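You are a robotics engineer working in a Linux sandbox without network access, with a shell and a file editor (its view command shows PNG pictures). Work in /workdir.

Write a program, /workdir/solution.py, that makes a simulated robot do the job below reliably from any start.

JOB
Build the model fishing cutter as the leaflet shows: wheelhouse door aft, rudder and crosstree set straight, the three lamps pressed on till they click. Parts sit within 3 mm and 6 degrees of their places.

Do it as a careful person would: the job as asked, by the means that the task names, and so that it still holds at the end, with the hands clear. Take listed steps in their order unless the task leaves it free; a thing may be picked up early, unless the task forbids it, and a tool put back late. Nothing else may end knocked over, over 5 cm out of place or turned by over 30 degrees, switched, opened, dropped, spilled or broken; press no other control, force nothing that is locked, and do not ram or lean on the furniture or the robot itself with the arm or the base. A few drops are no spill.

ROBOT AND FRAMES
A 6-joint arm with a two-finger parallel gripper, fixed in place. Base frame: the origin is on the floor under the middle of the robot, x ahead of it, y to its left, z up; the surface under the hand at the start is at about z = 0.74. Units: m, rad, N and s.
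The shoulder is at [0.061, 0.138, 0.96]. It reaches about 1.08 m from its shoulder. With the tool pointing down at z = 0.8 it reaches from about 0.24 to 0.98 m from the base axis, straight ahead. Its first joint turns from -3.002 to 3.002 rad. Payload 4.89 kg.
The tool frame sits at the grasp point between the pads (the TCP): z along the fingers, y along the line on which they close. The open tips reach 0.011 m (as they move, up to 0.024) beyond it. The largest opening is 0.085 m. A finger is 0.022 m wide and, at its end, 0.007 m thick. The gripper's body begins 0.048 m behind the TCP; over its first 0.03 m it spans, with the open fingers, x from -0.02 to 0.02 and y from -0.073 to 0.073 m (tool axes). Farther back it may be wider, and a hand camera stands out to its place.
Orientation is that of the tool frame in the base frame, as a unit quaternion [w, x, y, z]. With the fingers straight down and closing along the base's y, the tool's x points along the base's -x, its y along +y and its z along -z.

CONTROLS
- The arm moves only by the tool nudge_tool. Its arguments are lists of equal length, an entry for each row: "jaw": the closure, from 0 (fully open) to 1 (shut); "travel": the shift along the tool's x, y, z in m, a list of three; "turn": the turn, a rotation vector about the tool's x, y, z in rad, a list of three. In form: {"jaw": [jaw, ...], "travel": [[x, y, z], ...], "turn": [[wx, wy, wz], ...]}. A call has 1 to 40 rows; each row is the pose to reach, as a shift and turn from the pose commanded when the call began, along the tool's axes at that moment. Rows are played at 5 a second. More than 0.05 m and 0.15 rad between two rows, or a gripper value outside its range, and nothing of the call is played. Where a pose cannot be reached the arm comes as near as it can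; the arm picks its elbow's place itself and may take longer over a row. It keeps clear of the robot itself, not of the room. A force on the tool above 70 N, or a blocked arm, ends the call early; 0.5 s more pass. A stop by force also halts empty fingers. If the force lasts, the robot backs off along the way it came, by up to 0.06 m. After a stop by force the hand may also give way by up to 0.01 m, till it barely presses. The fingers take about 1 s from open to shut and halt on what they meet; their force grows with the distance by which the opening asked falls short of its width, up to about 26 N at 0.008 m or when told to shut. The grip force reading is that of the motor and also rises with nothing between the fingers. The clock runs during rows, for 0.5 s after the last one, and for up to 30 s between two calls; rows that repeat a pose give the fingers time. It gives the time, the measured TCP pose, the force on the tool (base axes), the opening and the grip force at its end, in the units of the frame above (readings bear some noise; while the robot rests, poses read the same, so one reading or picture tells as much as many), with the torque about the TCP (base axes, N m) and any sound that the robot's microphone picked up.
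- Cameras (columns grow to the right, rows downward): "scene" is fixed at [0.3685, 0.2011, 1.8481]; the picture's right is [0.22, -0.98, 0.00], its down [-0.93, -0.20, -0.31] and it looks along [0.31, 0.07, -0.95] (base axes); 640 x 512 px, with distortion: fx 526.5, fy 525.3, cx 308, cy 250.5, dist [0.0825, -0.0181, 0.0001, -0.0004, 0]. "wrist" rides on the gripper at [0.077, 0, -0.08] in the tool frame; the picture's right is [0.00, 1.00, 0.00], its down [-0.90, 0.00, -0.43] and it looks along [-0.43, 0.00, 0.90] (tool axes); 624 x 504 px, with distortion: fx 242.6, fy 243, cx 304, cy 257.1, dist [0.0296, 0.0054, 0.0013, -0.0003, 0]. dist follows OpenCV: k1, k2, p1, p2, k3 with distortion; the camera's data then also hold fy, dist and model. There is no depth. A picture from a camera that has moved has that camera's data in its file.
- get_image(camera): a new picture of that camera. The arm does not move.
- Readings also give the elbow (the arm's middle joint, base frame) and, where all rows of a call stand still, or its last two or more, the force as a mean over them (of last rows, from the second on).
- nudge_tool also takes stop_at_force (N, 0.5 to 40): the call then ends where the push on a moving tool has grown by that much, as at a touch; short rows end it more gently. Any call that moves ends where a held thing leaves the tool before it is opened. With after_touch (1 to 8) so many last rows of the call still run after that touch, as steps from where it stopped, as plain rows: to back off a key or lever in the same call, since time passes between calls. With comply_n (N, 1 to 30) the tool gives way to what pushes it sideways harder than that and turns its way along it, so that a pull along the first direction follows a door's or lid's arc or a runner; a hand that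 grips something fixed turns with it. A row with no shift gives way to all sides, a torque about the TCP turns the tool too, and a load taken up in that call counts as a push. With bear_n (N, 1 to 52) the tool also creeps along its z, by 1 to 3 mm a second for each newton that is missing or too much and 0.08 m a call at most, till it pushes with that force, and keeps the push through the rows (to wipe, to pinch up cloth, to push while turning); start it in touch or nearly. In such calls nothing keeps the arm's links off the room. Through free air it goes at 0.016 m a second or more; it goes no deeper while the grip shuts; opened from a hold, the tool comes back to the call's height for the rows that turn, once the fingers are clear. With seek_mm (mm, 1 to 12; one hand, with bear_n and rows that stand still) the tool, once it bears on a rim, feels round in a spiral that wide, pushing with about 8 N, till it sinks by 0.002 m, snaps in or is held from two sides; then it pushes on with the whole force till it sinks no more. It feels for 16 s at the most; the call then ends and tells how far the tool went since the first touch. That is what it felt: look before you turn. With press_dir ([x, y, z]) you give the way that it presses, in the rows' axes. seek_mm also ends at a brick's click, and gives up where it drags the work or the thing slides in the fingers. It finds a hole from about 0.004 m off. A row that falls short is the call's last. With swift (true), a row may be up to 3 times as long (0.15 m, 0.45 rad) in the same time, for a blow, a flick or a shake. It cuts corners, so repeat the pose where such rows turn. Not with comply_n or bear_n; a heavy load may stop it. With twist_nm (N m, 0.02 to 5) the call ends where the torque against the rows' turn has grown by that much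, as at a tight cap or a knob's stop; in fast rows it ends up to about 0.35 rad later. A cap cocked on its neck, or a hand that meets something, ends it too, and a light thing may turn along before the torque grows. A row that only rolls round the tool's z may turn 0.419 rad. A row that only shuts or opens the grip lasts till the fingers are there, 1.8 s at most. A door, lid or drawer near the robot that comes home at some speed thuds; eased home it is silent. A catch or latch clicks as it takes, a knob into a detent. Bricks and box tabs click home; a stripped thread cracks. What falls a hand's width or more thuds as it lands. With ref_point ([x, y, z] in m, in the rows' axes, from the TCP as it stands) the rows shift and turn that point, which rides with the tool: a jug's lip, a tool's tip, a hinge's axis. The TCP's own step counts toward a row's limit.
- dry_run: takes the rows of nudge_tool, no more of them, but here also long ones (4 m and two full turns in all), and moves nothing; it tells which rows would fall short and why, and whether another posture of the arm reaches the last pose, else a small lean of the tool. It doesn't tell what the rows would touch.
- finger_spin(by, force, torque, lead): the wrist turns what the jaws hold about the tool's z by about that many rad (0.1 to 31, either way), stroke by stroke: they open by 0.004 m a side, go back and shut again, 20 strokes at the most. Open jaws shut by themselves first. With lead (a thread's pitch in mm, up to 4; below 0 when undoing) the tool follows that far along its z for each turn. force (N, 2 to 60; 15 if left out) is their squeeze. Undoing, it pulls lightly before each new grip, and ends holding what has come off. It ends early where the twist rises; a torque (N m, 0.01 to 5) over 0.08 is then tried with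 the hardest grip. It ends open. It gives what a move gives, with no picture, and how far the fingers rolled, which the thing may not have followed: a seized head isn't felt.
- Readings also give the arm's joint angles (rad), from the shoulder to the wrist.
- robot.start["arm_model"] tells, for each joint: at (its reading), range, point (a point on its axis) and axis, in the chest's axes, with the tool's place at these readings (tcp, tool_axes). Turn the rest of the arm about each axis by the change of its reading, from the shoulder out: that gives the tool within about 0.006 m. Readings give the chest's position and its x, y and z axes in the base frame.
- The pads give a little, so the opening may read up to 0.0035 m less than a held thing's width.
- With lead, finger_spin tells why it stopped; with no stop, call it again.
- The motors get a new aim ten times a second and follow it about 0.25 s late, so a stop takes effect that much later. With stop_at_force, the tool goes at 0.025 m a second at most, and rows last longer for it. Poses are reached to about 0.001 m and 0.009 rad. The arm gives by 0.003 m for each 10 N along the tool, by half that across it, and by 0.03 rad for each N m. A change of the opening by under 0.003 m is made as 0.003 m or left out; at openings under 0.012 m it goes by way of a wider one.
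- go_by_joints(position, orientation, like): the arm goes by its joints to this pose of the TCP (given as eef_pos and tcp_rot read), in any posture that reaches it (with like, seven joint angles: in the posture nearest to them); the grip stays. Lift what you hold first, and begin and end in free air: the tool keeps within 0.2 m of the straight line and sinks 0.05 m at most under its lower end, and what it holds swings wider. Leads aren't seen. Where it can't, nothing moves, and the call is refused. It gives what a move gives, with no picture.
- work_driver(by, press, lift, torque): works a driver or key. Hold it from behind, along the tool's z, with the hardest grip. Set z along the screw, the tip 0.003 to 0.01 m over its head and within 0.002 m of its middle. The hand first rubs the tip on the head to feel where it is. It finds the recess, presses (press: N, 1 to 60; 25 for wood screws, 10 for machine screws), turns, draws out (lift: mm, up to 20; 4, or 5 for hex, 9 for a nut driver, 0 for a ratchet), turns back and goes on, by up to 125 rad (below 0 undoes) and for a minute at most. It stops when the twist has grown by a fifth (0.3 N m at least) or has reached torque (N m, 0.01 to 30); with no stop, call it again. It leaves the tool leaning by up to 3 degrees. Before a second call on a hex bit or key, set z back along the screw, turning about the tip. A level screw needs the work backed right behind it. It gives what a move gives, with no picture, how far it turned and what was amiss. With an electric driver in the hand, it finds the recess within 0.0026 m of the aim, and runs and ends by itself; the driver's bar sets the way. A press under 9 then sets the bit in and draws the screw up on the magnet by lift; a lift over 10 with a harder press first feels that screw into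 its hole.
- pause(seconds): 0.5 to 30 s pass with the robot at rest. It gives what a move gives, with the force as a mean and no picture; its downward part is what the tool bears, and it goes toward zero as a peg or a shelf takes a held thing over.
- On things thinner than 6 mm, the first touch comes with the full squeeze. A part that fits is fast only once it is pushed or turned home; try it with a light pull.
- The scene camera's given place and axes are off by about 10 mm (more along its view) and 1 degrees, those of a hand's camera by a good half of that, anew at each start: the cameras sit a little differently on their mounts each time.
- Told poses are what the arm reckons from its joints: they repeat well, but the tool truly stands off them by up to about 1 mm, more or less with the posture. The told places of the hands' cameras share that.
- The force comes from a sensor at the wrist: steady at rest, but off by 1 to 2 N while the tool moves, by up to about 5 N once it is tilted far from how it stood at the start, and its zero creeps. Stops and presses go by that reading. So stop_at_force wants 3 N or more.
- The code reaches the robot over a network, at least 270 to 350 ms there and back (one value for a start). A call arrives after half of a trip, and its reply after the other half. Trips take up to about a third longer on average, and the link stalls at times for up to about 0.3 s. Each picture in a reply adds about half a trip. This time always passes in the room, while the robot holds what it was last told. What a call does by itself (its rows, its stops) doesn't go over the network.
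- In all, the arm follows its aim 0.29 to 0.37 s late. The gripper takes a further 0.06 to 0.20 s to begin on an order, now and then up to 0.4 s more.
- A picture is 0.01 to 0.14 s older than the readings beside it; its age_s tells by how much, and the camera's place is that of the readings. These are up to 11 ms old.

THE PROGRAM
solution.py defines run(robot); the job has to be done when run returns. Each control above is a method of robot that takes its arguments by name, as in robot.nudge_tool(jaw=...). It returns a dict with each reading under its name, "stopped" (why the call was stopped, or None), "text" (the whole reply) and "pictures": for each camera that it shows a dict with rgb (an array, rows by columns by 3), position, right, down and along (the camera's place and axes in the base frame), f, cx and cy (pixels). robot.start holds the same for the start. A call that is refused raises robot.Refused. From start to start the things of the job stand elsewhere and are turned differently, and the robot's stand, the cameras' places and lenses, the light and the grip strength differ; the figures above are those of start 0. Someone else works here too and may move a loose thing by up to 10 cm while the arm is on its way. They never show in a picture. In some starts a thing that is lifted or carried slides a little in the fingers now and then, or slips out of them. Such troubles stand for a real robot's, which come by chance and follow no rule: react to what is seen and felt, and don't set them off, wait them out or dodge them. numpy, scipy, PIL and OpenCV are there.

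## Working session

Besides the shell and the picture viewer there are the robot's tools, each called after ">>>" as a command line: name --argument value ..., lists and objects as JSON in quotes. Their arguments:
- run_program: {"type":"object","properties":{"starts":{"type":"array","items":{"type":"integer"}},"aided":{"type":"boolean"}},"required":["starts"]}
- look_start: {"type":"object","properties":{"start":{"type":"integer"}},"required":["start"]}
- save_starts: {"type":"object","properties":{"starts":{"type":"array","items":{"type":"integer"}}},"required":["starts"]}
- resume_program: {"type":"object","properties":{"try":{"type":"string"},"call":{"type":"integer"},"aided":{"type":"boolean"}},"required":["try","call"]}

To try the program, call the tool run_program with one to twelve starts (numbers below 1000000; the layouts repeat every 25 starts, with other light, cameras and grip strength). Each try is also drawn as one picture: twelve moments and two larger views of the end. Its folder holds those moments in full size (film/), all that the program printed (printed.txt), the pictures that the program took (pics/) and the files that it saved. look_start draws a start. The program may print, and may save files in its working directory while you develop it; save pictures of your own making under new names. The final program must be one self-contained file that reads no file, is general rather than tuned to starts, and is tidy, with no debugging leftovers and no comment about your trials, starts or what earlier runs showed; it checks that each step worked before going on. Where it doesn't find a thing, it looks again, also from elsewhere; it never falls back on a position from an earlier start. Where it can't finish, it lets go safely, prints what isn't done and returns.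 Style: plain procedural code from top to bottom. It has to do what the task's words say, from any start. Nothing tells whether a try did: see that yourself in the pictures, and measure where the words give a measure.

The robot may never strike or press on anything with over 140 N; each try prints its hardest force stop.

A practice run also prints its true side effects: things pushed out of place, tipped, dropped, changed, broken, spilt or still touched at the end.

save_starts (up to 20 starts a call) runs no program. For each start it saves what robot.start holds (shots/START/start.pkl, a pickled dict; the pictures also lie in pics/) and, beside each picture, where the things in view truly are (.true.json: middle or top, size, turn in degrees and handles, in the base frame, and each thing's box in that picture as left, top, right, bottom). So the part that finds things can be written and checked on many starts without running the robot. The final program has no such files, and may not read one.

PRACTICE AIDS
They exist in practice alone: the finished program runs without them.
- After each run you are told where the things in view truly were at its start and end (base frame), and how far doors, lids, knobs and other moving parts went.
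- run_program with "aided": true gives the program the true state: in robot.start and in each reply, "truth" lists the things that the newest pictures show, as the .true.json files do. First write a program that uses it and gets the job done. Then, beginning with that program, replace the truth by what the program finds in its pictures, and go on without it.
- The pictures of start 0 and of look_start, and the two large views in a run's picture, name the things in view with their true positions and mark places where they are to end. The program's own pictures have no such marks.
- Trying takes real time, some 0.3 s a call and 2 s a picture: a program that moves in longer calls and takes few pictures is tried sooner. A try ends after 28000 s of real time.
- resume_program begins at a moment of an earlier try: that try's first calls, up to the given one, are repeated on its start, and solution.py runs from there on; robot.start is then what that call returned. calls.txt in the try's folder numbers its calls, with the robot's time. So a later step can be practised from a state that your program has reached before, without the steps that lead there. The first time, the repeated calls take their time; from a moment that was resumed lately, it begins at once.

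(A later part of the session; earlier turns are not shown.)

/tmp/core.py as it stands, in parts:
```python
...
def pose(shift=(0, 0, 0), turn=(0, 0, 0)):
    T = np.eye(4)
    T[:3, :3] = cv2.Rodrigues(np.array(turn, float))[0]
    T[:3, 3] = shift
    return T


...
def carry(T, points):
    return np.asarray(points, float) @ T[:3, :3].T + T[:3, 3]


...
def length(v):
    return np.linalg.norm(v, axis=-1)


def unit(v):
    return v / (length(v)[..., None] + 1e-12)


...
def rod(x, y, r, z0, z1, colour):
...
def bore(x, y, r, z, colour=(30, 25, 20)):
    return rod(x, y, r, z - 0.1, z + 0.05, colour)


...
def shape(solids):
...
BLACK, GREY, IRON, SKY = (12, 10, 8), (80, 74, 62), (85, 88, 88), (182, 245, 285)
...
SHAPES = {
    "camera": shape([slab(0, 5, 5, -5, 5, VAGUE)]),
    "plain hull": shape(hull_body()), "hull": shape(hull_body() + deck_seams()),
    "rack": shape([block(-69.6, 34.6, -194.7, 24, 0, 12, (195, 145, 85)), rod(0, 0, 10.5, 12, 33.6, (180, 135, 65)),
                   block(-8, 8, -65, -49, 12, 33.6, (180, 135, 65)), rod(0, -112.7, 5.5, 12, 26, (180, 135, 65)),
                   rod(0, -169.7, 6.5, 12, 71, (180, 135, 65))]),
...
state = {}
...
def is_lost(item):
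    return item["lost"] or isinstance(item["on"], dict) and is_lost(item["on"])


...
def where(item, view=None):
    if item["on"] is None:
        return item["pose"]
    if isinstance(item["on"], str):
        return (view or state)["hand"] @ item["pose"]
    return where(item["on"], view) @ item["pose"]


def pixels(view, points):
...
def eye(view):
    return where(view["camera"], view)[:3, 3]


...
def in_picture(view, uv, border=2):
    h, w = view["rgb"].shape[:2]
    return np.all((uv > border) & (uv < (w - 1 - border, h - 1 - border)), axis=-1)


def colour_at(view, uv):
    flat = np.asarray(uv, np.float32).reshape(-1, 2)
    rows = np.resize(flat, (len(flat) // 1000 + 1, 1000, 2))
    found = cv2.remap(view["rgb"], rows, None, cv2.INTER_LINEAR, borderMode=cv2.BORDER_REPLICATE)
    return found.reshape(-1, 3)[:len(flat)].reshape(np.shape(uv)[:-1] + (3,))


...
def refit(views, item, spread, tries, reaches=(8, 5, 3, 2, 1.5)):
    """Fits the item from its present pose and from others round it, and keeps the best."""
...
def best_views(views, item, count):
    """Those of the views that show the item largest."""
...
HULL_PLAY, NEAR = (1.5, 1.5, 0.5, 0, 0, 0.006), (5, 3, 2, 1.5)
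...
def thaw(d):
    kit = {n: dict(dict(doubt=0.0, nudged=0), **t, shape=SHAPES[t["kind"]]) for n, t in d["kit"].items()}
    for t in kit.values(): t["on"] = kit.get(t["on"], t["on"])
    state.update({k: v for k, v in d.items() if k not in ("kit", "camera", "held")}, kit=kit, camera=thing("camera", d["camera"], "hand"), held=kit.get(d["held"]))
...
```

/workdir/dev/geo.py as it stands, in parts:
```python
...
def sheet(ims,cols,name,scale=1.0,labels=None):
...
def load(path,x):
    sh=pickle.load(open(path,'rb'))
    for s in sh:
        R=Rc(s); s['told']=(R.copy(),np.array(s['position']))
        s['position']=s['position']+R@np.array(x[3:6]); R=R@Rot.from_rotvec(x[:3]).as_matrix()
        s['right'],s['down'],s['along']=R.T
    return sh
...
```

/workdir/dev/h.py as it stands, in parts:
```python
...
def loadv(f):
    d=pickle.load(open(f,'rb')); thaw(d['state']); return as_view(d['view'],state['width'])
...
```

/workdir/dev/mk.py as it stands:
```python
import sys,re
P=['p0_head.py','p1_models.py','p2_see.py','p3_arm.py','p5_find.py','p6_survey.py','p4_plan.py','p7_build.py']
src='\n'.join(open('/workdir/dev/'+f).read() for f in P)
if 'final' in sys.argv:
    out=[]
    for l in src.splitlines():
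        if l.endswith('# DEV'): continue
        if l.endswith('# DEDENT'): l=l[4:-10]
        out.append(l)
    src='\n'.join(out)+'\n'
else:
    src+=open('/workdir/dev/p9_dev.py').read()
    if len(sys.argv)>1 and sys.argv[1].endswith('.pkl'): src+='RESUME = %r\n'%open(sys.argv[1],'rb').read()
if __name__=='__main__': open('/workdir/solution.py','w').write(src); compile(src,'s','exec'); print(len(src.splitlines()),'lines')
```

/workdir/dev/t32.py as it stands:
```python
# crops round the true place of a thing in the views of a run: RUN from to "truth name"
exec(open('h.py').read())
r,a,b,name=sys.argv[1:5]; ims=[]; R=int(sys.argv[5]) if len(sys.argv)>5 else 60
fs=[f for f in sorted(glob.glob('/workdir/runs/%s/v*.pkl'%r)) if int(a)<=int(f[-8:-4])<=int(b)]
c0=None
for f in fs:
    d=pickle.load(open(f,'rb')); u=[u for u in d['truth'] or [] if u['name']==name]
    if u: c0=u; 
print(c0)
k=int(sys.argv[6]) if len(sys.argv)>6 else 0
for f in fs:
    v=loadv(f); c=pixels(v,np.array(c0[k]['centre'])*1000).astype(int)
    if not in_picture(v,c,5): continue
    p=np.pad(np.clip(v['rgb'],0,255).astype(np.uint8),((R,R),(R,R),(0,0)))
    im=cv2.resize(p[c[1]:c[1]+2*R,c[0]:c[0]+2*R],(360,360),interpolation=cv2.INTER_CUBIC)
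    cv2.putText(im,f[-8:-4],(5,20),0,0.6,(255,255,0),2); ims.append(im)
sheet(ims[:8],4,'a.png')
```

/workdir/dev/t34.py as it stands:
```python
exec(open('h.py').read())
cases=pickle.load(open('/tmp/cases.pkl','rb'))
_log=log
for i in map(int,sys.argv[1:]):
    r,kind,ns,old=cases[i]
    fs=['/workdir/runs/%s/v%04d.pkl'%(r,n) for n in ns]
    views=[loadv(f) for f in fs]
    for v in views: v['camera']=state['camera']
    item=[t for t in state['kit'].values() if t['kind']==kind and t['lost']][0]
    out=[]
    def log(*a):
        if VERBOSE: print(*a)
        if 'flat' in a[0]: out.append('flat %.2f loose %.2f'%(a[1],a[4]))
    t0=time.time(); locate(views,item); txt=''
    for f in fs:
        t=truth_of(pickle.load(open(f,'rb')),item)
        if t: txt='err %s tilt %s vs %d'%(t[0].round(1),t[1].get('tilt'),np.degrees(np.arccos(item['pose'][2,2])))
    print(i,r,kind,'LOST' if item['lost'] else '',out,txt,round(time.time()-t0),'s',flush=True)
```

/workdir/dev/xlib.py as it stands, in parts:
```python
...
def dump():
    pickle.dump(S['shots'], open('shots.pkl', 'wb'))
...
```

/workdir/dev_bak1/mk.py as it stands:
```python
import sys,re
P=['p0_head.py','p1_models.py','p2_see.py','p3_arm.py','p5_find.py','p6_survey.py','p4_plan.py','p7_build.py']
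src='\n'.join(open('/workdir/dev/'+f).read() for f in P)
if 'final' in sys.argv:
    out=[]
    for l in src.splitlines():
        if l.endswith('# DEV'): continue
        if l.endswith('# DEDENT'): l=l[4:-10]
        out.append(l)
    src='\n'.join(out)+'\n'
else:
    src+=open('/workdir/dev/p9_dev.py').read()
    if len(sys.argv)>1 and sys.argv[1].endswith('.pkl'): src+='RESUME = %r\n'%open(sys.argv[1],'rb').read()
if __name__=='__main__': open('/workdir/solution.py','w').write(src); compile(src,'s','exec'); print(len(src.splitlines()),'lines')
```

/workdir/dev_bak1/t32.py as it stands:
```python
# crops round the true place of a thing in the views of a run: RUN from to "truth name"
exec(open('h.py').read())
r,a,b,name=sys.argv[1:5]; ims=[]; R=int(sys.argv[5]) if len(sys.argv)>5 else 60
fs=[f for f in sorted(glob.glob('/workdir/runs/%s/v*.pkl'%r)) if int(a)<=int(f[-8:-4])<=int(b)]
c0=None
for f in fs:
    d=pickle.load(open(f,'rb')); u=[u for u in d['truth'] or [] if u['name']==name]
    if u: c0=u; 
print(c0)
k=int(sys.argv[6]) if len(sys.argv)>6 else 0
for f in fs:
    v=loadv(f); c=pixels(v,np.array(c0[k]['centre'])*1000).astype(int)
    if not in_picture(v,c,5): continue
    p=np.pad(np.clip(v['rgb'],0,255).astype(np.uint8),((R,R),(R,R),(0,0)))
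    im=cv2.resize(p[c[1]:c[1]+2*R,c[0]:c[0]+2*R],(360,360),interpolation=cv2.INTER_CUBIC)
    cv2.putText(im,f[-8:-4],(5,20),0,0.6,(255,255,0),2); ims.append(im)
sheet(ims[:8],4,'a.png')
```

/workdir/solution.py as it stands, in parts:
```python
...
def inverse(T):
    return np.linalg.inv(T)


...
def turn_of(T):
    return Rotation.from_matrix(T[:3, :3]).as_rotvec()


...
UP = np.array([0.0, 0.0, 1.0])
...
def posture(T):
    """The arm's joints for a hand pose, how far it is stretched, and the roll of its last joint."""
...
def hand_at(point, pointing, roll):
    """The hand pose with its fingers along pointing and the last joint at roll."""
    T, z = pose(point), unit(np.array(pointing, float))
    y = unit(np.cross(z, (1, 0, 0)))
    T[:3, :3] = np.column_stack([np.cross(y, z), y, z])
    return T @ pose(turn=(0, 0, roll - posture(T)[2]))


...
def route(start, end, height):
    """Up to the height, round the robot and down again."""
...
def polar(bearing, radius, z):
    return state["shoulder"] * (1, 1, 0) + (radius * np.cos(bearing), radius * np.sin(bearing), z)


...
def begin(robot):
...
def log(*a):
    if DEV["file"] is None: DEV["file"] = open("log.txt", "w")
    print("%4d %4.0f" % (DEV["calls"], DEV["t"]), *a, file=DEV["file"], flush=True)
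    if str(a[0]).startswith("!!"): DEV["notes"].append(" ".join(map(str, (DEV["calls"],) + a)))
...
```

```bash
cd /workdir/dev; python t32.py 019_start55 348 358 "capstan" 30; cp ../v/a.png ../v/b.png; python t32.py 019_start55 20 340 "capstan" 30; python - <<'E'
import cv2, numpy as np
a=cv2.imread('/workdir/v/a.png'); b=cv2.imread('/workdir/v/b.png')
cv2.imwrite('/workdir/v/a.png',np.vstack([b[:720],a[:360]]))
E
V=1 python t34.py 20 21 13 | cut -c1-150
```

```text
[{'name': 'capstan', 'centre': [0.189, -0.744, 0.752], 'size': [0.024, 0.024, 0.025], 'yaw': -31.0, 'tilt': 180, 'foot_top_z': [0.74, 0.765]}]
[{'name': 'capstan', 'centre': [0.134, -0.609, 0.752], 'size': [0.024, 0.024, 0.025], 'yaw': 41.0, 'tilt': 0, 'foot_top_z': [0.74, 0.765]}]
       hatch 0.11 0.14 [ 356.47 -671.76  740.53    0.      0.    -18.23]
       hatch 0.1 0.3 [ 356.73 -670.06  740.53    0.      0.     68.62]
       hatch 0.08 0.19 [ 357.68 -681.21  740.53    0.      0.    147.34]
       hatch 0.09 0.29 [ 356.94 -669.61  740.53   -0.     -0.   -111.13]
       hatch 0.08 0.38 [ 354.72 -677.63  768.87   73.99 -140.94  -42.2 ]
       hatch 0.04 0.66 [ 355.84 -684.41  768.87  124.22  -84.92  -25.43]
       hatch 0.07 0.54 [ 355.83 -683.63  768.87   22.2   166.93   49.98]
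       hatch 0.08 0.26 [ 354.87 -681.9   767.99  -66.4  -129.28  -22.34]
       hatch 0.05 0.45 [ 362.05 -683.68  767.99   39.59 -138.11   13.32]
       hatch 0.05 0.68 [ 362.09 -681.21  767.99 -119.74  -93.75  -40.29]
       hatch 0.05 0.25 [ 361.99 -655.99  765.53   32.22  -85.75   32.22]
       hatch 0.05 0.16 [ 332.29 -660.29  768.53   85.76   32.18   32.18]
       hatch 0.94 0.69 [ 342.4  -680.67  828.68    1.78    0.43   68.82]
       hatch 0.94 0.69 [ 342.41 -680.67  828.68    1.76    0.43   68.8 ]
       hatch 0.94 0.69 [ 342.38 -680.67  828.66    1.79    0.49   68.82]
       hatch 0.94 0.69 [ 342.4  -680.68  828.69    1.74    0.45   68.79]
       hatch 0.94 0.69 [ 342.41 -680.67  828.68    1.76    0.44   68.81]
       hatch 0.94 0.69 [ 342.38 -680.66  828.67    1.8     0.47   68.84]
       hatch 0.94 0.69 [ 342.38 -680.68  828.66    1.77    0.51   68.8 ]
       hatch 0.96 0.69 [ 342.41 -680.65  828.67   -0.45    2.03 -111.21]
       hatch 0.96 0.69 [ 342.43 -680.65  828.65   -0.44    2.02 -111.27]
       hatch 0.96 0.69 [ 342.46 -680.7   828.68   -0.45    1.83 -111.32]
       hatch 0.96 0.69 [ 342.39 -680.66  828.65   -0.49    2.05 -111.17]
       hatch 0.96 0.69 [ 342.42 -680.65  828.64   -0.46    2.03 -111.27]
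       hatch 0.96 0.69 [ 342.41 -680.64  828.65   -0.47    2.05 -111.25]
       hatch 0.96 0.69 [ 342.42 -680.67  828.65   -0.49    2.   -111.21]
       hatch 0.96 0.69 [ 342.36 -680.66  828.63   -0.58    2.08 -111.16]
       hatch 0.96 0.69 [ 342.43 -680.64  828.65   -0.42    2.03 -111.24]
       hatch 0.59 0.6 [ 342.71 -681.21  852.66  147.82  101.16    1.44]
       hatch 0.56 0.6 [ 342.71 -681.21  852.66 -101.14  147.78   -1.37]
       hatch 0.96 0.69 [ 342.37 -680.66  828.64   -0.56    2.08 -111.16]
       hatch 0.59 0.61 [ 342.71 -681.19  852.68  147.78  101.26    1.55]
       hatch 0.57 0.6 [ 342.71 -681.19  852.66 -101.18  147.69   -1.27]
       hatch 0.96 0.69 [ 342.37 -680.66  828.63   -0.55    2.09 -111.16]
       hatch 0.59 0.6 [ 342.71 -681.19  852.68  147.79  101.2     1.53]
       hatch 0.57 0.6 [ 342.71 -681.2   852.68 -101.14  147.71   -1.37]
       hatch 0.96 0.69 [ 342.36 -680.65  828.64   -0.57    2.09 -111.15]
   flat 0.68 [ 362.09 -681.21  767.99 -119.74  -93.75  -40.29] loose 0.69 [ 342.39 -680.66  828.65   -0.49    2.05 -111.17]
 locate hatch 0.68 [ 362.09 -681.21  767.99 -119.74  -93.75  -40.29]
20 019_start60 hatch  ['flat 0.68 loose 0.69'] err [-20.3  -8.7  88.1] tilt 3 vs 142 16 s
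       main mast 0.09 0.74 [ 483.69 -716.59  739.96    0.47   -0.2   -45.26]
       main mast 0.09 0.73 [ 483.72 -716.86  739.97    0.35   -0.27  -37.51]
       main mast 0.09 0.7 [ 483.68 -717.51  739.99   -0.47   -0.07  149.58]
       main mast 0.1 0.74 [ 483.5  -716.49  739.92    0.25   -0.42   45.63]
       main mast -0.01 0.44 [ 479.94 -716.83  879.6  -169.55   55.68   -2.43]
       main mast -0.01 0.45 [ 479.93 -716.89  879.57   55.47  169.62    2.41]
       main mast 0.09 0.74 [ 483.71 -716.57  739.92   -0.27   -0.6   136.26]
       main mast -0.01 0.41 [ 480.   -716.97  879.76 -174.24   38.86   -2.41]
       main mast -0.02 0.4 [ 480.01 -717.06  879.79   40.25  173.91    2.39]
       main mast 0.09 0.73 [ 483.66 -716.68  739.96   -0.3    -0.53  142.68]
       main mast -0.02 0.4 [ 479.65 -715.93  878.25   27.01  175.52   -2.06]
       main mast -0.0 0.39 [ 479.64 -715.85  878.22  176.48  -27.32    3.49]
       main mast 0.09 0.71 [ 483.6  -717.6   739.99   -0.01   -0.33  -30.2 ]
   flat 0 [ 483.33 -717.31  907.9     0.12   -0.28 -172.09] loose 0.74 [ 483.5  -716.49  739.92    0.25   -0.42   45.63]
 locate main mast 0.74 [ 483.5  -716.49  739.92    0.25   -0.42   45.63]
21 019_start60 main mast  ['flat 0.00 loose 0.74'] err [ 0.8 -0.   0.4] tilt 0 vs 0 5 s
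       capstan 0.49 0.77 [ 190.25 -742.77  739.86    0.      0.    163.01]
       capstan 0.47 0.78 [ 190.2  -742.78  739.86    0.      0.    -80.63]
       capstan 0.47 0.78 [ 190.19 -742.78  739.86    0.      0.     22.45]
       capstan 0.48 0.78 [ 190.22 -742.79  739.86    0.      0.    110.09]
       capstan 0.37 0.42 [ 190.36 -743.37  765.11 -179.64   11.37    0.  ]
       capstan 0.4 0.42 [ 190.38 -743.32  765.11  145.18  106.41   -0.  ]
       capstan 0.38 0.44 [ 190.36 -743.36  765.11   44.14  174.5    -0.  ]
       capstan 0.38 0.44 [ 190.36 -743.35  765.11 -104.86  146.3     0.  ]
       capstan 0.38 0.46 [ 192.7  -756.19  751.36  -41.9   100.11  101.65]
       capstan 0.43 0.43 [ 201.98 -745.02  751.36   99.58  -47.69 -105.42]
       capstan 0.37 0.37 [ 195.72 -731.56  751.36   90.93   20.72  -50.26]
       capstan 0.32 0.38 [ 176.24 -742.76  751.36   37.55   82.78   32.38]
       capstan 0.55 0.8 [ 190.14 -743.08  739.13   -0.25   -1.   -107.19]
       capstan 0.55 0.8 [ 190.1  -743.02  739.15   -0.57    0.74  141.19]
       capstan 0.56 0.78 [ 190.13 -743.09  739.17    0.1    -0.97 -127.51]
       capstan 0.57 0.8 [ 190.09 -743.06  739.08    0.3    -1.17 -176.86]
       capstan 0.57 0.78 [ 190.23 -743.28  739.19    0.79   -1.66 -177.98]
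       capstan 0.56 0.79 [ 190.17 -743.21  739.13   -0.64   -0.81  -65.6 ]
       capstan 0.55 0.8 [ 190.1  -742.97  739.1    -0.45   -0.37  -31.55]
       capstan 0.55 0.79 [ 190.22 -743.25  739.15   -0.9    -0.8   -44.03]
       capstan 0.55 0.8 [ 190.06 -743.07  739.07   -0.85    0.28   69.03]
       capstan 0.56 0.79 [ 190.22 -743.2   739.15   -0.59   -0.9   -63.79]
       capstan 0.36 0.44 [ 190.08 -756.78  752.26  -74.57   58.64   47.81]
       capstan 0.36 0.46 [ 192.48 -756.15  752.29  -75.42   55.6    55.73]
       capstan 0.29 0.41 [ 196.1  -733.2   748.76  -43.03 -107.37  127.84]
       capstan 0.35 0.43 [ 186.54 -756.93  751.91  -85.97   37.76    9.76]
       capstan 0.33 0.44 [ 188.94 -756.86  752.32  -88.4    27.76    9.93]
       capstan 0.35 0.41 [ 186.6  -757.13  752.22  -86.31   39.     11.39]
       capstan 0.19 0.48 [ 188.95 -744.25  759.02  -61.72  158.41    0.14]
       capstan 0.2 0.48 [ 188.95 -744.25  759.02 -166.99  -65.06  -15.67]
       capstan 0.55 0.79 [ 190.14 -743.07  739.14   -0.92    0.24   72.87]
       capstan 0.32 0.44 [ 190.44 -743.02  765.21   86.7   157.2    -1.69]
       capstan 0.32 0.44 [ 190.44 -743.02  765.21  156.67  -86.4     0.73]
       capstan 0.55 0.8 [ 190.09 -743.02  739.14   -0.58   -0.43  -38.84]
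       capstan 0.28 0.42 [ 189.82 -743.21  763.44  -50.7   170.91   -3.33]
       capstan 0.3 0.42 [ 189.82 -743.21  763.44  170.5    50.58    2.64]
       capstan 0.55 0.78 [ 190.11 -743.09  739.16   -0.79   -0.03   53.41]
   flat 0.78 [ 190.22 -742.79  739.86    0.      0.    110.09] loose 0.8 [ 190.09 -743.06  739.08    0.3    -1.17 -176.86]
 locate capstan 0.78 [ 190.22 -742.79  739.86    0.      0.    110.09]
13 019_start55 capstan  ['flat 0.78 loose 0.80'] err [-1.2 -1.2 -0.5] tilt 180 vs 0 10 s
```

View /workdir/v/a.png

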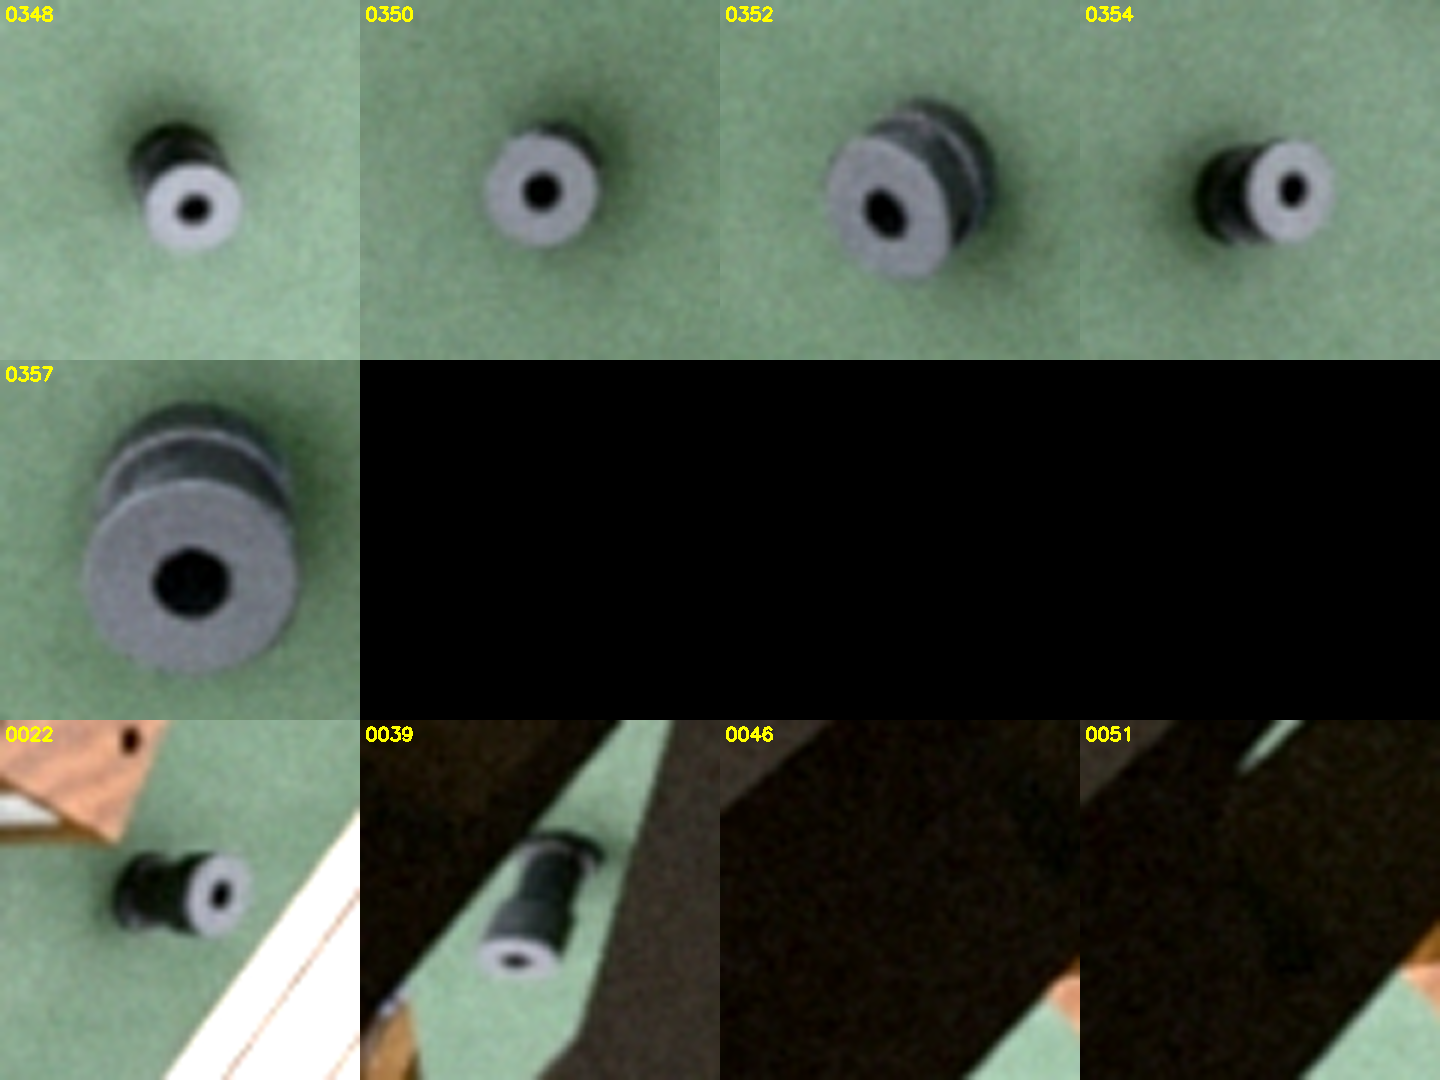

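```bash
cd /workdir/dev; cat > t35.py <<'E'
# close views of a kind: list of (file) where it is seen large and obliquely
exec(open('h.py').read())
kind=sys.argv[1].replace('_',' '); rows=[]
for f in sorted(glob.glob('/workdir/runs/014_*/v*.pkl')):
    d=pickle.load(open(f,'rb')); thaw(d['state']); it=state['kit'][kind]
    if is_lost(it): continue
    v=dict(hand=d['view']['hand'],lens=d['view']['lens'],dist=d['view']['dist'],camera=state['camera'],rgb=d['view']['raw'])
    m=carry(where(it,v),it['shape']['middle']); s=eye(v)-m; uv=pixels(v,m)
    if in_picture(v,uv,50) and length(s)<190: rows.append((f,round(length(s)),round(np.degrees(np.arccos(unit(s)@where(it,v)[:3,2]))),it is state['held']))
rows.sort(key=lambda r:-np.sin(np.radians(r[2]))/r[1])
pickle.dump(rows,open('/tmp/close_%s.pkl'%sys.argv[1],'wb'))
ims=[]
for f,*r in [r for r in rows if not r[3]][:8]:
    print(f,r); v=loadv(f); it=state['kit'][kind]; c=pixels(v,carry(where(it,v),it['shape']['middle'])).astype(int); R=40
    im=np.clip(v['rgb'][c[1]-R:c[1]+R,c[0]-R:c[0]+R],0,255)
    ims.append(cv2.resize((255*(im/255)**0.7).astype(np.uint8),(360,360),interpolation=cv2.INTER_CUBIC))
sheet(ims,4,'a.png')
E
python t35.py capstan
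```

```text
/workdir/runs/014_start31/v0233.pkl [153, 58, False]
/workdir/runs/014_start31/v0239.pkl [186, 54, False]
/workdir/runs/014_start27/v0190.pkl [170, 40, False]
/workdir/runs/014_start27/v0201.pkl [170, 40, False]
/workdir/runs/014_start29/v0220.pkl [176, 41, False]
/workdir/runs/014_start32/v0196.pkl [179, 40, False]
/workdir/runs/014_start29/v0187.pkl [167, 28, False]
/workdir/runs/014_start29/v0199.pkl [169, 27, False]
```

View /workdir/v/a.png

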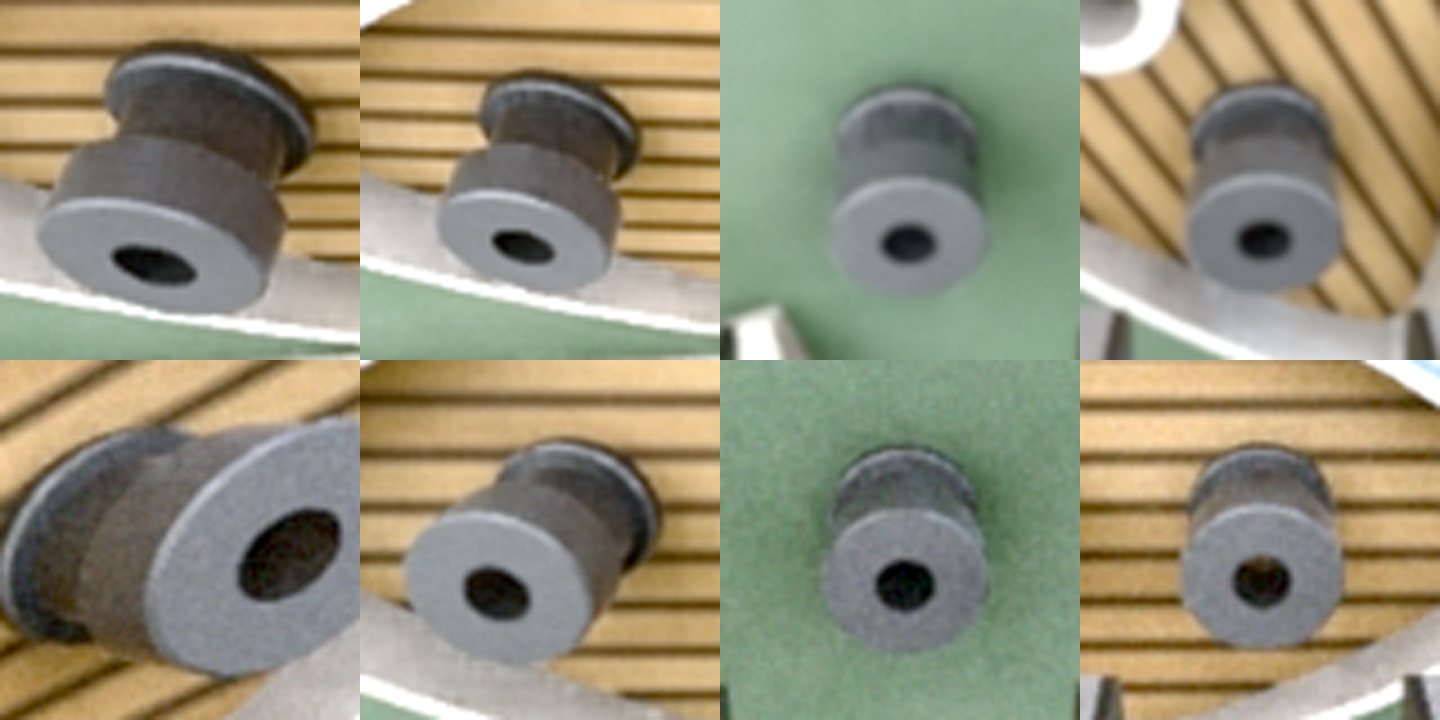

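```bash
cd /workdir/dev; cat > t36.py <<'E'
exec(open('h.py').read())
G=(130,137,143)
M={'old':SHAPES['capstan'],
 'a':shape([rod(0,0,11.9,0,3,G),rod(0,0,8.8,3,16,IRON),rod(0,0,11.9,16,25,G),bore(0,0,4.2,25,BLACK),bore(0,0,4.2,0,BLACK)]),
 'b':shape([rod(0,0,11.9,0,3.6,G),rod(0,0,9.3,3.6,16,G),rod(0,0,11.9,16,25,G),bore(0,0,4.2,25,BLACK),bore(0,0,4.2,0,BLACK)]),
 'c':shape([rod(0,0,11.9,0,3,G),rod(0,0,9.3,3,16,IRON),rod(0,0,11.9,16,25,G),bore(0,0,4.2,25,BLACK),bore(0,0,4.2,0,BLACK)])}
rows=pickle.load(open('/tmp/close_capstan.pkl','rb'))
sets=[('019_start55',[348,350,352,354],(190.2,-742.8,739.86)),('019_start55',[352],(190.2,-742.8,739.86)),('019_start55',[357],None)]
sets+=[(f.split('/')[3],[int(f[-8:-4])],None) for f,d,a,h in rows[:16] if not h]
sets+=[(r,None,None) for r in ('014_start27','014_start29','014_start31','014_start32','014_start34','014_start36')]
for r,ns,at in sets:
    if ns is None:
        fs=sorted(glob.glob('/workdir/runs/%s/v*.pkl'%r))[:12]; views=[loadv(f) for f in fs][:11]
        for v in views: v['camera']=state['camera']; v['rgb']=np.float32(v['raw'])*state['gain']
        views=best_views(views,state['kit']['capstan'],4)
    else: views=[loadv('/workdir/runs/%s/v%04d.pkl'%(r,n)) for n in ns]
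    it=state['kit']['capstan']; P=it['pose'] if at is None else pose(at); it['lost']=False; out=[]
    for k,m in M.items():
        it['shape']=m; s=[]
        for F in (np.eye(4),pose((0,0,25),(np.pi,0,0))):
            it['pose']=P@F; s.append(refit(views,it,np.array([3,3,0.3,0,0,0.1]),1,NEAR))
        out.append('%s %.2f/%.2f'%(k,*s))
    print(r,ns,out)
E
python t36.py
```

```text
019_start55 [348, 350, 352, 354] ['old 0.77/0.44', 'a 0.56/0.74', 'b 0.59/0.73', 'c 0.55/0.74']
019_start55 [352] ['old 0.67/0.60', 'a 0.53/0.69', 'b 0.56/0.69', 'c 0.52/0.71']
019_start55 [357] ['old 0.67/0.47', 'a 0.71/0.64', 'b 0.70/0.68', 'c 0.67/0.65']
014_start31 [233] ['old 0.65/0.46', 'a 0.67/0.43', 'b 0.72/0.48', 'c 0.71/0.43']
014_start31 [239] ['old 0.78/0.56', 'a 0.79/0.51', 'b 0.75/0.56', 'c 0.81/0.51']
014_start27 [190] ['old 0.70/0.55', 'a 0.57/0.37', 'b 0.58/0.42', 'c 0.61/0.36']
014_start27 [201] ['old 0.75/0.60', 'a 0.73/0.49', 'b 0.71/0.55', 'c 0.75/0.48']
014_start29 [220] ['old 0.79/0.52', 'a 0.65/0.48', 'b 0.65/0.49', 'c 0.65/0.47']
014_start32 [196] ['old 0.82/0.63', 'a 0.73/0.54', 'b 0.73/0.56', 'c 0.75/0.53']
014_start29 [187] ['old 0.61/0.61', 'a 0.59/0.47', 'b 0.58/0.50', 'c 0.57/0.46']
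014_start29 [199] ['old 0.80/0.59', 'a 0.68/0.62', 'b 0.72/0.64', 'c 0.72/0.62']
014_start36 [197] ['old 0.66/0.50', 'a 0.65/0.55', 'b 0.62/0.59', 'c 0.61/0.55']
014_start32 [188] ['old 0.80/0.63', 'a 0.72/0.62', 'b 0.73/0.68', 'c 0.72/0.62']
014_start27 None ['old 0.72/0.55', 'a 0.58/0.53', 'b 0.59/0.53', 'c 0.58/0.54']
014_start29 None ['old 0.84/0.50', 'a 0.69/0.60', 'b 0.72/0.66', 'c 0.67/0.61']
014_start31 None ['old 0.82/0.58', 'a 0.65/0.59', 'b 0.68/0.60', 'c 0.66/0.59']
014_start32 None ['old 0.85/0.46', 'a 0.72/0.65', 'b 0.75/0.68', 'c 0.70/0.66']
014_start34 None ['old 0.83/0.39', 'a 0.67/0.76', 'b 0.67/0.74', 'c 0.67/0.76']
014_start36 None ['old 0.84/0.52', 'a 0.72/0.62', 'b 0.73/0.64', 'c 0.72/0.64']
```

```bash
cd /workdir/dev; cat > t37.py <<'E'
exec(open('h.py').read())
def rims(view,item):
    middle=carry(where(item),(0,0,12.5)); s=eye(view)-middle
    a=np.arctan2(s[1],s[0])+np.linspace(-0.7,0.7,15)
    z=np.arange(0,16,1.0)
    return np.array([colour_at(view,pixels(view,middle+np.c_[11.4*np.cos(a),11.4*np.sin(a),0*a+h-12.5])).mean() for h in z])
rows=pickle.load(open('/tmp/close_capstan.pkl','rb'))
fs=['/workdir/runs/019_start55/v0357.pkl']+sorted(glob.glob('/workdir/runs/019_start55/o03[67]*capstan*'))+[f for f,d,a,h in rows[:30] if not h]
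for f in fs:
    if f.endswith('jpg'): f='/workdir/runs/019_start55/v%s.pkl'%os.path.basename(f)[1:5]
    v=loadv(f); it=state['kit']['capstan']
    if it is state['held']: continue
    refit([v],it,np.array([3,3,0.3,0,0,0.1]),1,NEAR); s=eye(v)-where(it)[:3,3]
    b=rims(v,it); print(f[14:],round(np.degrees(np.arccos(unit(s)[2]))),round(length(s)),b.round().astype(int))
E
python t37.py
```

```text
019_start55/v0357.pkl 23 181 [60 52 47 46 47 50 56 68 82 94 98 86 71 58 52 50]
019_start55/v0368.pkl 23 182 [75 64 55 50 48 50 55 65 79 89 91 83 69 57 52 50]
014_start31/v0233.pkl 53 160 [ 97  44  23  46 103  55  29  27  29  30  32  34  33  34  33  36]
014_start31/v0239.pkl 51 193 [102  53  29  56  95  61  35  36  34  33  33  34  35  35  33  41]
014_start27/v0190.pkl 38 180 [ 80  70  73  90 105 101  84  67  60  57  56  55  55  56  58  62]
014_start27/v0201.pkl 38 179 [91 76 69 82 96 92 74 58 50 47 45 44 45 47 51 59]
014_start29/v0220.pkl 38 186 [ 89  49  33  68 110  77  43  40  37  33  31  31  33  35  37  43]
014_start32/v0196.pkl 38 189 [83 49 43 75 96 69 43 38 38 37 35 34 36 37 40 49]
014_start29/v0187.pkl 26 178 [59 56 67 86 94 87 73 62 58 56 55 53 51 51 52 54]
014_start29/v0199.pkl 25 180 [95 77 71 81 93 91 79 69 63 61 60 57 57 57 60 63]
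014_start36/v0197.pkl 25 184 [66 58 70 90 97 92 81 74 72 72 70 66 62 60 62 64]
014_start32/v0188.pkl 26 185 [78 64 61 71 81 75 64 55 50 49 48 48 48 50 52 54]
014_start32/v0177.pkl 25 187 [61 56 62 73 81 78 68 58 54 52 51 50 48 48 49 51]
014_start36/v0208.pkl 25 184 [68 54 53 65 76 72 60 53 52 51 52 52 54 57 59 61]
014_start29/v0174.pkl 23 182 [24 20 22 27 30 30 29 29 30 30 30 28 26 24 23 22]
014_start34/v0188.pkl 19 190 [26 24 25 26 28 29 29 27 26 25 25 24 24 23 23 23]
014_start34/v0199.pkl 19 189 [79 71 67 67 68 66 61 55 52 49 48 49 50 54 59 64]
014_start31/v0214.pkl 11 174 [14 12 12 11 11 11 12 13 15 18 21 24 27 30 32 34]
014_start31/v0225.pkl 11 175 [67 63 60 57 54 52 52 52 54 57 61 67 72 79 84 89]
```

```bash
cd /workdir/dev; python mk.py; cat >> ../solution.py <<'E'

def run(robot):
    begin(robot)
    def ask(T):
        poses = route(state["hand"], T, 1000); poses = poses[::max(1, len(poses)//12)] + [T]
        rows = [inverse(state["hand"]) @ P for P in poses]
        r = robot.dry_run(jaw=[0]*len(rows), travel=[(row[:3, 3] / 1000).tolist() for row in rows], turn=[turn_of(row).tolist() for row in rows])
        return r["text"]
    T = pose((164.6, -521.35, 801.4), np.radians((156.3, -29.8, 64.74)))
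    print(ask(T)[:700])
    for b in (-1.9, -1.37, -0.7, 0, 0.7, 1.4):
        for r in (430, 500, 560):
            out = np.array([np.cos(b), np.sin(b), 0]); left = np.cross(UP, out); res = ""
            for d in (out, left, -left):
                for roll in (-2.5, -1.5, 0, 1.5, 2.5):
                    P = hand_at(polar(b, r, 800), d - UP, roll)
                    t = ask(P); ok = "short" not in t and "cannot" not in t
                    res += "." if ok else "X"
                    if not ok: log(b, r, d, roll, round(posture(P)[1]), t[:400])
                res += "(%d) " % posture(P)[1]
            print(b, r, res)
E
```

```text
1695 lines
```

>>> run_program --starts '[58]' --aided true

```text
start 58: the program ran to its end; ended at 98 s after 271 calls; force stops 0; side effects: none; picture: runs/020_start58/film.png
truly, at the start (base frame, m): cutter hull middle [0.456, -0.638, 0.821], turned 43.0 degrees; engine casing middle [0.291, -0.88, 0.76], turned -146.0 degrees; wheelhouse middle [-0.014, -0.876, 0.76], turned 158.0 degrees; wheelhouse roof middle [0.219, -0.622, 0.744], turned 150.0 degrees; funnel middle [0.685, -0.553, 0.764], turned 18.0 degrees; fish hatch middle [0.189, -0.841, 0.755], turned 90.0 degrees; lifebuoy middle [0.445, -0.309, 0.745], turned -120.0 degrees; fish box middle [0.134, -0.785, 0.751], turned 133.0 degrees; fish box middle [0.449, -0.829, 0.751], turned -103.0 degrees; capstan middle [0.488, -0.365, 0.752], turned -53.0 degrees; main mast middle [0.738, -0.472, 0.822], turned -158.0 degrees; crosstree middle [0.168, -0.731, 0.744], turned -143.0 degrees; mizzen mast middle [0.749, -0.407, 0.82], turned -158.0 degrees; danish flag middle [0.714, -0.36, 0.782], turned -158.0 degrees; rudder middle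 [0.694, -0.307, 0.792], turned -158.0 degrees; red side lamp middle [0.211, -0.54, 0.747], turned 160.0 degrees
truly, at the end (base frame, m): cutter hull middle [0.456, -0.638, 0.821], turned 43.0 degrees; engine casing middle [0.291, -0.88, 0.76], turned -146.0 degrees; wheelhouse middle [-0.014, -0.876, 0.76], turned 158.0 degrees; wheelhouse roof middle [0.219, -0.622, 0.744], turned 150.0 degrees; funnel middle [0.685, -0.553, 0.764], turned 18.0 degrees; fish hatch middle [0.189, -0.841, 0.755], turned 90.0 degrees; lifebuoy middle [0.445, -0.309, 0.745], turned -120.0 degrees; fish box middle [0.134, -0.785, 0.751], turned 133.0 degrees; fish box middle [0.449, -0.829, 0.751], turned -103.0 degrees; capstan middle [0.488, -0.365, 0.752], turned -53.0 degrees; main mast middle [0.738, -0.472, 0.822], turned -158.0 degrees; crosstree middle [0.168, -0.731, 0.744], turned -143.0 degrees; mizzen mast middle [0.749, -0.407, 0.82], turned -158.0 degrees; danish flag middle [0.714, -0.36, 0.782], turned -158.0 degrees; rudder middle [0.694, -0.307, 0.792], turned -158.0 degrees; red side lamp middle [0.211, -0.54, 0.747], turned 160.0 degrees
would fall short: row 12, 13, 14, 15 (row 12: joint 6 at its end (1 is at the shoulder); short by 0.009 m and 1.501 rad; no clear posture reaches the last pose from here; it does with the tool turned by [0.105, 0.244, 0.0] rad about the base axes)
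-1.9 430 XXXXX(155) XXXXX(363) ...XX(343) 
-1.9 500 XXXXX(233) XXXXX(427) ...XX(411) 
-1.9 560 XXXXX(297) XXXXX(483) ...XX(470) 
-1.37 430 XXXXX(155) XXXXX(363) ....X(343) 
-1.37 500 ...XX(233) XXXXX(427) ....X(411) 
-1.37 560 ....X(297) XXXXX(483) ....X(470) 
-0.7 430 XXXXX(155) ....X(363) .....(343) 
-0.7 500 ....X(233) ....X(427) .....(411) 
-0.7 560 ....X(297) ....X(483) .....(470) 
0 430 XXXXX(155) ....X(363) .....(343) 
0 500 .....(233) ....X(427) .....(411) 
0 560 .....(297) ....X(483) .....(470) 
0.7 430 XXXXX(155) .....(363) X....(343) 
0.7 500 .....(233) .....(427) X....(411) 
0.7 560 .....(297) .....(483) X....(470) 
1.4 430 XXXXX(155) .....(363) X....(343) 
1.4 500 X....(233) X....(427) X....(411) 
1.4 560 X....(297) X....(483) X....(470)
```

```bash
cd /workdir/runs/020_start58; cut -c11-330 log.txt | sed 's/would fall short: //' | awk 'NR%3==1' | head -40
```

```text
-1.9 430 [-0.32 -0.95  0.  ] -2.5 155 row 10, 11, 12, 13, 14, 15, 16, 17, 18 (row 10: the arm would meet the robot's body; short by 0.02 m and 0.035 rad; no clear posture reaches the last pose from here)
-1.9 430 [-0.32 -0.95  0.  ] 1.5 155 row 10, 11, 12, 13, 14, 15 (row 10: the arm would meet the robot's body; short by 0.021 m and 0.122 rad; no clear posture reaches the last pose from here)
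-1.9 430 [ 0.95 -0.32  0.  ] -1.5 364 row 8, 9, 10, 11, 12, 13, 14 (row 8: the arm would meet the robot's body; short by 0.058 m and 0.14 rad; no clear posture reaches the last pose from here; it does with the tool turned by [0.087, -0.471, 0.227] rad about the base axes)
-1.9 430 [ 0.95 -0.32  0.  ] 2.5 364 row 9, 10, 11, 12, 13, 14 (row 9: the arm would meet the robot's body; short by 0.015 m and 1.728 rad; no clear posture reaches the last pose from here; it does with the tool turned by [-0.192, -0.087, -0.157] rad about the base axes)
-1.9 500 [-0.32 -0.95  0.  ] -2.5 233 row 11, 12, 13, 14, 15, 16, 17, 18 (row 11: the arm would meet the robot's body; short by 0.034 m and 0.052 rad; no clear posture reaches the last pose from here; it does with the tool turned by [0.192, 0.314, -0.367] rad about the base axes)
-1.9 500 [-0.32 -0.95  0.  ] 1.5 233 row 11, 12, 13, 14, 15, 16 (row 11: the arm would meet the robot's body; short by 0.006 m and 0.035 rad; no clear posture reaches the last pose from here; it does with the tool turned by [0.227, 0.297, -0.367] rad about the base axes)
-1.9 500 [ 0.95 -0.32  0.  ] -1.5 428 row 8, 9, 10, 11, 12, 13, 14 (row 8: the arm would meet the robot's body; short by 0.045 m and 0.105 rad; no clear posture reaches the last pose from here; it does with the tool turned by [-0.367, -0.244, -0.279] rad about the base axes)
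-1.9 500 [ 0.95 -0.32  0.  ] 2.5 428 row 9, 10, 11, 12, 13, 14 (row 9: joint 6 at its end (1 is at the shoulder); short by 0.016 m and 1.606 rad; no clear posture reaches the last pose from here; it does with the tool turned by [-0.192, -0.105, -0.14] rad about the base axes)
-1.9 560 [-0.32 -0.95  0.  ] -2.5 298 row 12, 13, 14, 15, 16, 17, 18 (row 12: the arm would meet the robot's body; short by 0.027 m and 0.052 rad; no clear posture reaches the last pose from here; it does with the tool turned by [-0.209, 0.384, -0.297] rad about the base axes)
-1.9 560 [-0.32 -0.95  0.  ] 1.5 298 row 11, 12, 13, 14, 15 (row 11: the arm would meet the robot's body; short by 0.032 m and 0.175 rad; no clear posture reaches the last pose from here; it does with the tool turned by [-0.175, 0.384, -0.297] rad about the base axes)
-1.9 560 [ 0.95 -0.32  0.  ] -1.5 484 row 8, 9, 10, 11, 12, 13, 14 (row 8: the arm would meet the robot's body; short by 0.055 m and 0.122 rad; no clear posture reaches the last pose from here; it does with the tool turned by [0.14, -0.436, 0.262] rad about the base axes)
-1.9 560 [ 0.95 -0.32  0.  ] 2.5 484 row 9, 10, 11, 12, 13, 14 (row 9: joint 6 at its end (1 is at the shoulder); short by 0.016 m and 1.606 rad; no clear posture reaches the last pose from here; it does with the tool turned by [-0.175, 0.07, -0.192] rad about the base axes)
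-1.37 430 [ 0.2  -0.98  0.  ] -2.5 155 row 14, 15, 16 (row 14: the arm would meet the robot's body; short by 0.051 m and 0.0 rad; no clear posture reaches the last pose from here; it does with the tool turned by [0.035, 0.192, -0.175] rad about the base axes)
-1.37 430 [ 0.2  -0.98  0.  ] 1.5 155 row 14, 15, 16 (row 14: the arm would meet the robot's body; short by 0.03 m and 5.288 rad; no clear posture reaches the last pose from here; it does with the tool turned by [0.052, 0.192, -0.175] rad about the base axes)
-1.37 430 [ 0.98  0.2  -0.  ] -1.5 364 row 16, 17, 18, 19, 20, 21, 22, 23 (row 16: the arm would meet the robot's body; short by 0.013 m and 0.035 rad; no clear posture reaches the last pose from here; it does with the tool turned by [-0.035, 0.262, 0.017] rad about the base axes)
-1.37 430 [ 0.98  0.2  -0.  ] 2.5 364 row 10, 11, 12, 13, 14, 15 (row 10: joint 6 at its end (1 is at the shoulder); short by 0.008 m and 1.466 rad; no clear posture reaches the last pose from here; it does with the tool turned by [-0.017, 0.262, 0.035] rad about the base axes)
-1.37 500 [ 0.2  -0.98  0.  ] 2.5 233 row 12, 13, 14, 15 (row 12: joint 6 at its end (1 is at the shoulder); short by 0.01 m and 1.117 rad; another posture of the arm reaches the last pose)
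-1.37 500 [ 0.98  0.2  -0.  ] 0 428 row 14, 15 (row 14: the arm would meet the robot's body; short by 0.076 m and 0.0 rad; no clear posture reaches the last pose from here; it does with the tool turned by [0.087, 0.209, 0.122] rad about the base axes)
-1.37 500 [-0.98 -0.2   0.  ] 2.5 412 row 12, 13, 14, 15, 16 (row 12: joint 6 at its end (1 is at the shoulder); short by 0.006 m and 1.012 rad; another posture of the arm reaches the last pose)
-1.37 560 [ 0.98  0.2  -0.  ] -1.5 484 row 18, 19, 20, 21, 22, 23 (row 18: the arm would meet the robot's body; short by 0.039 m and 0.0 rad; another posture of the arm reaches the last pose)
-1.37 560 [ 0.98  0.2  -0.  ] 2.5 484 row 10, 11, 12, 13, 14, 15 (row 10: joint 6 at its end (1 is at the shoulder); short by 0.008 m and 1.466 rad; another posture of the arm reaches the last pose)
-0.7 430 [ 0.76 -0.64  0.  ] -1.5 155 row 14, 15, 16, 17, 18 (row 14: the arm would meet the robot's body; short by 0.013 m and 0.0 rad; no clear posture reaches the last pose from here; it does with the tool turned by [-0.209, -0.122, -0.087] rad about the base axes)
-0.7 430 [ 0.76 -0.64  0.  ] 2.5 155 row 13, 14, 15, 16 (row 13: joint 6 at its end (1 is at the shoulder); short by 0.003 m and 0.785 rad; another posture of the arm reaches the last pose)
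-0.7 500 [ 0.64  0.76 -0.  ] 2.5 428 row 10, 11, 12, 13 (row 10: joint 6 at its end (1 is at the shoulder); short by 0.002 m and 1.117 rad; another posture of the arm reaches the last pose)
0 430 [1. 0. 0.] -2.5 155 row 14, 15, 16 (row 14: the arm would meet the robot's body; short by 0.015 m and 0.0 rad; another posture of the arm reaches the last pose)
0 430 [1. 0. 0.] 1.5 155 row 12, 13, 14 (row 12: the arm would meet the robot's body; short by 0.015 m and 0.0 rad; another posture of the arm reaches the last pose)
0 500 [0. 1. 0.] 2.5 428 row 13, 14, 15, 16 (row 13: joint 6 at its end (1 is at the shoulder); short by 0.003 m and 0.733 rad; another posture of the arm reaches the last pose)
0.7 430 [0.76 0.64 0.  ] -1.5 155 row 13, 14, 15 (row 13: the arm would meet the robot's body; short by 0.016 m and 0.0 rad; another posture of the arm reaches the last pose)
0.7 430 [0.76 0.64 0.  ] 2.5 155 row 13, 14 (row 13: the arm would meet the robot's body; short by 0.096 m and 0.0 rad; another posture of the arm reaches the last pose)
0.7 560 [ 0.64 -0.76 -0.  ] -2.5 471 row 12, 13, 14 (row 12: joint 6 at its end (1 is at the shoulder); short by 0.008 m and 0.576 rad; another posture of the arm reaches the last pose)
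1.4 430 [0.17 0.99 0.  ] 0 155 row 11, 12, 13, 14 (row 11: the arm would meet the robot's body; short by 0.09 m and 0.157 rad; another posture of the arm reaches the last pose)
1.4 430 [ 0.99 -0.17 -0.  ] -2.5 344 row 11, 12, 13, 14 (row 11: joint 6 at its end (1 is at the shoulder); short by 0.011 m and 0.716 rad; another posture of the arm reaches the last pose)
1.4 500 [ 0.99 -0.17 -0.  ] -2.5 412 row 11, 12, 13, 14 (row 11: joint 6 at its end (1 is at the shoulder); short by 0.012 m and 0.716 rad; another posture of the arm reaches the last pose)
1.4 560 [ 0.99 -0.17 -0.  ] -2.5 471 row 11, 12, 13, 14 (row 11: joint 6 at its end (1 is at the shoulder); short by 0.013 m and 0.716 rad; another posture of the arm reaches the last pose)
```

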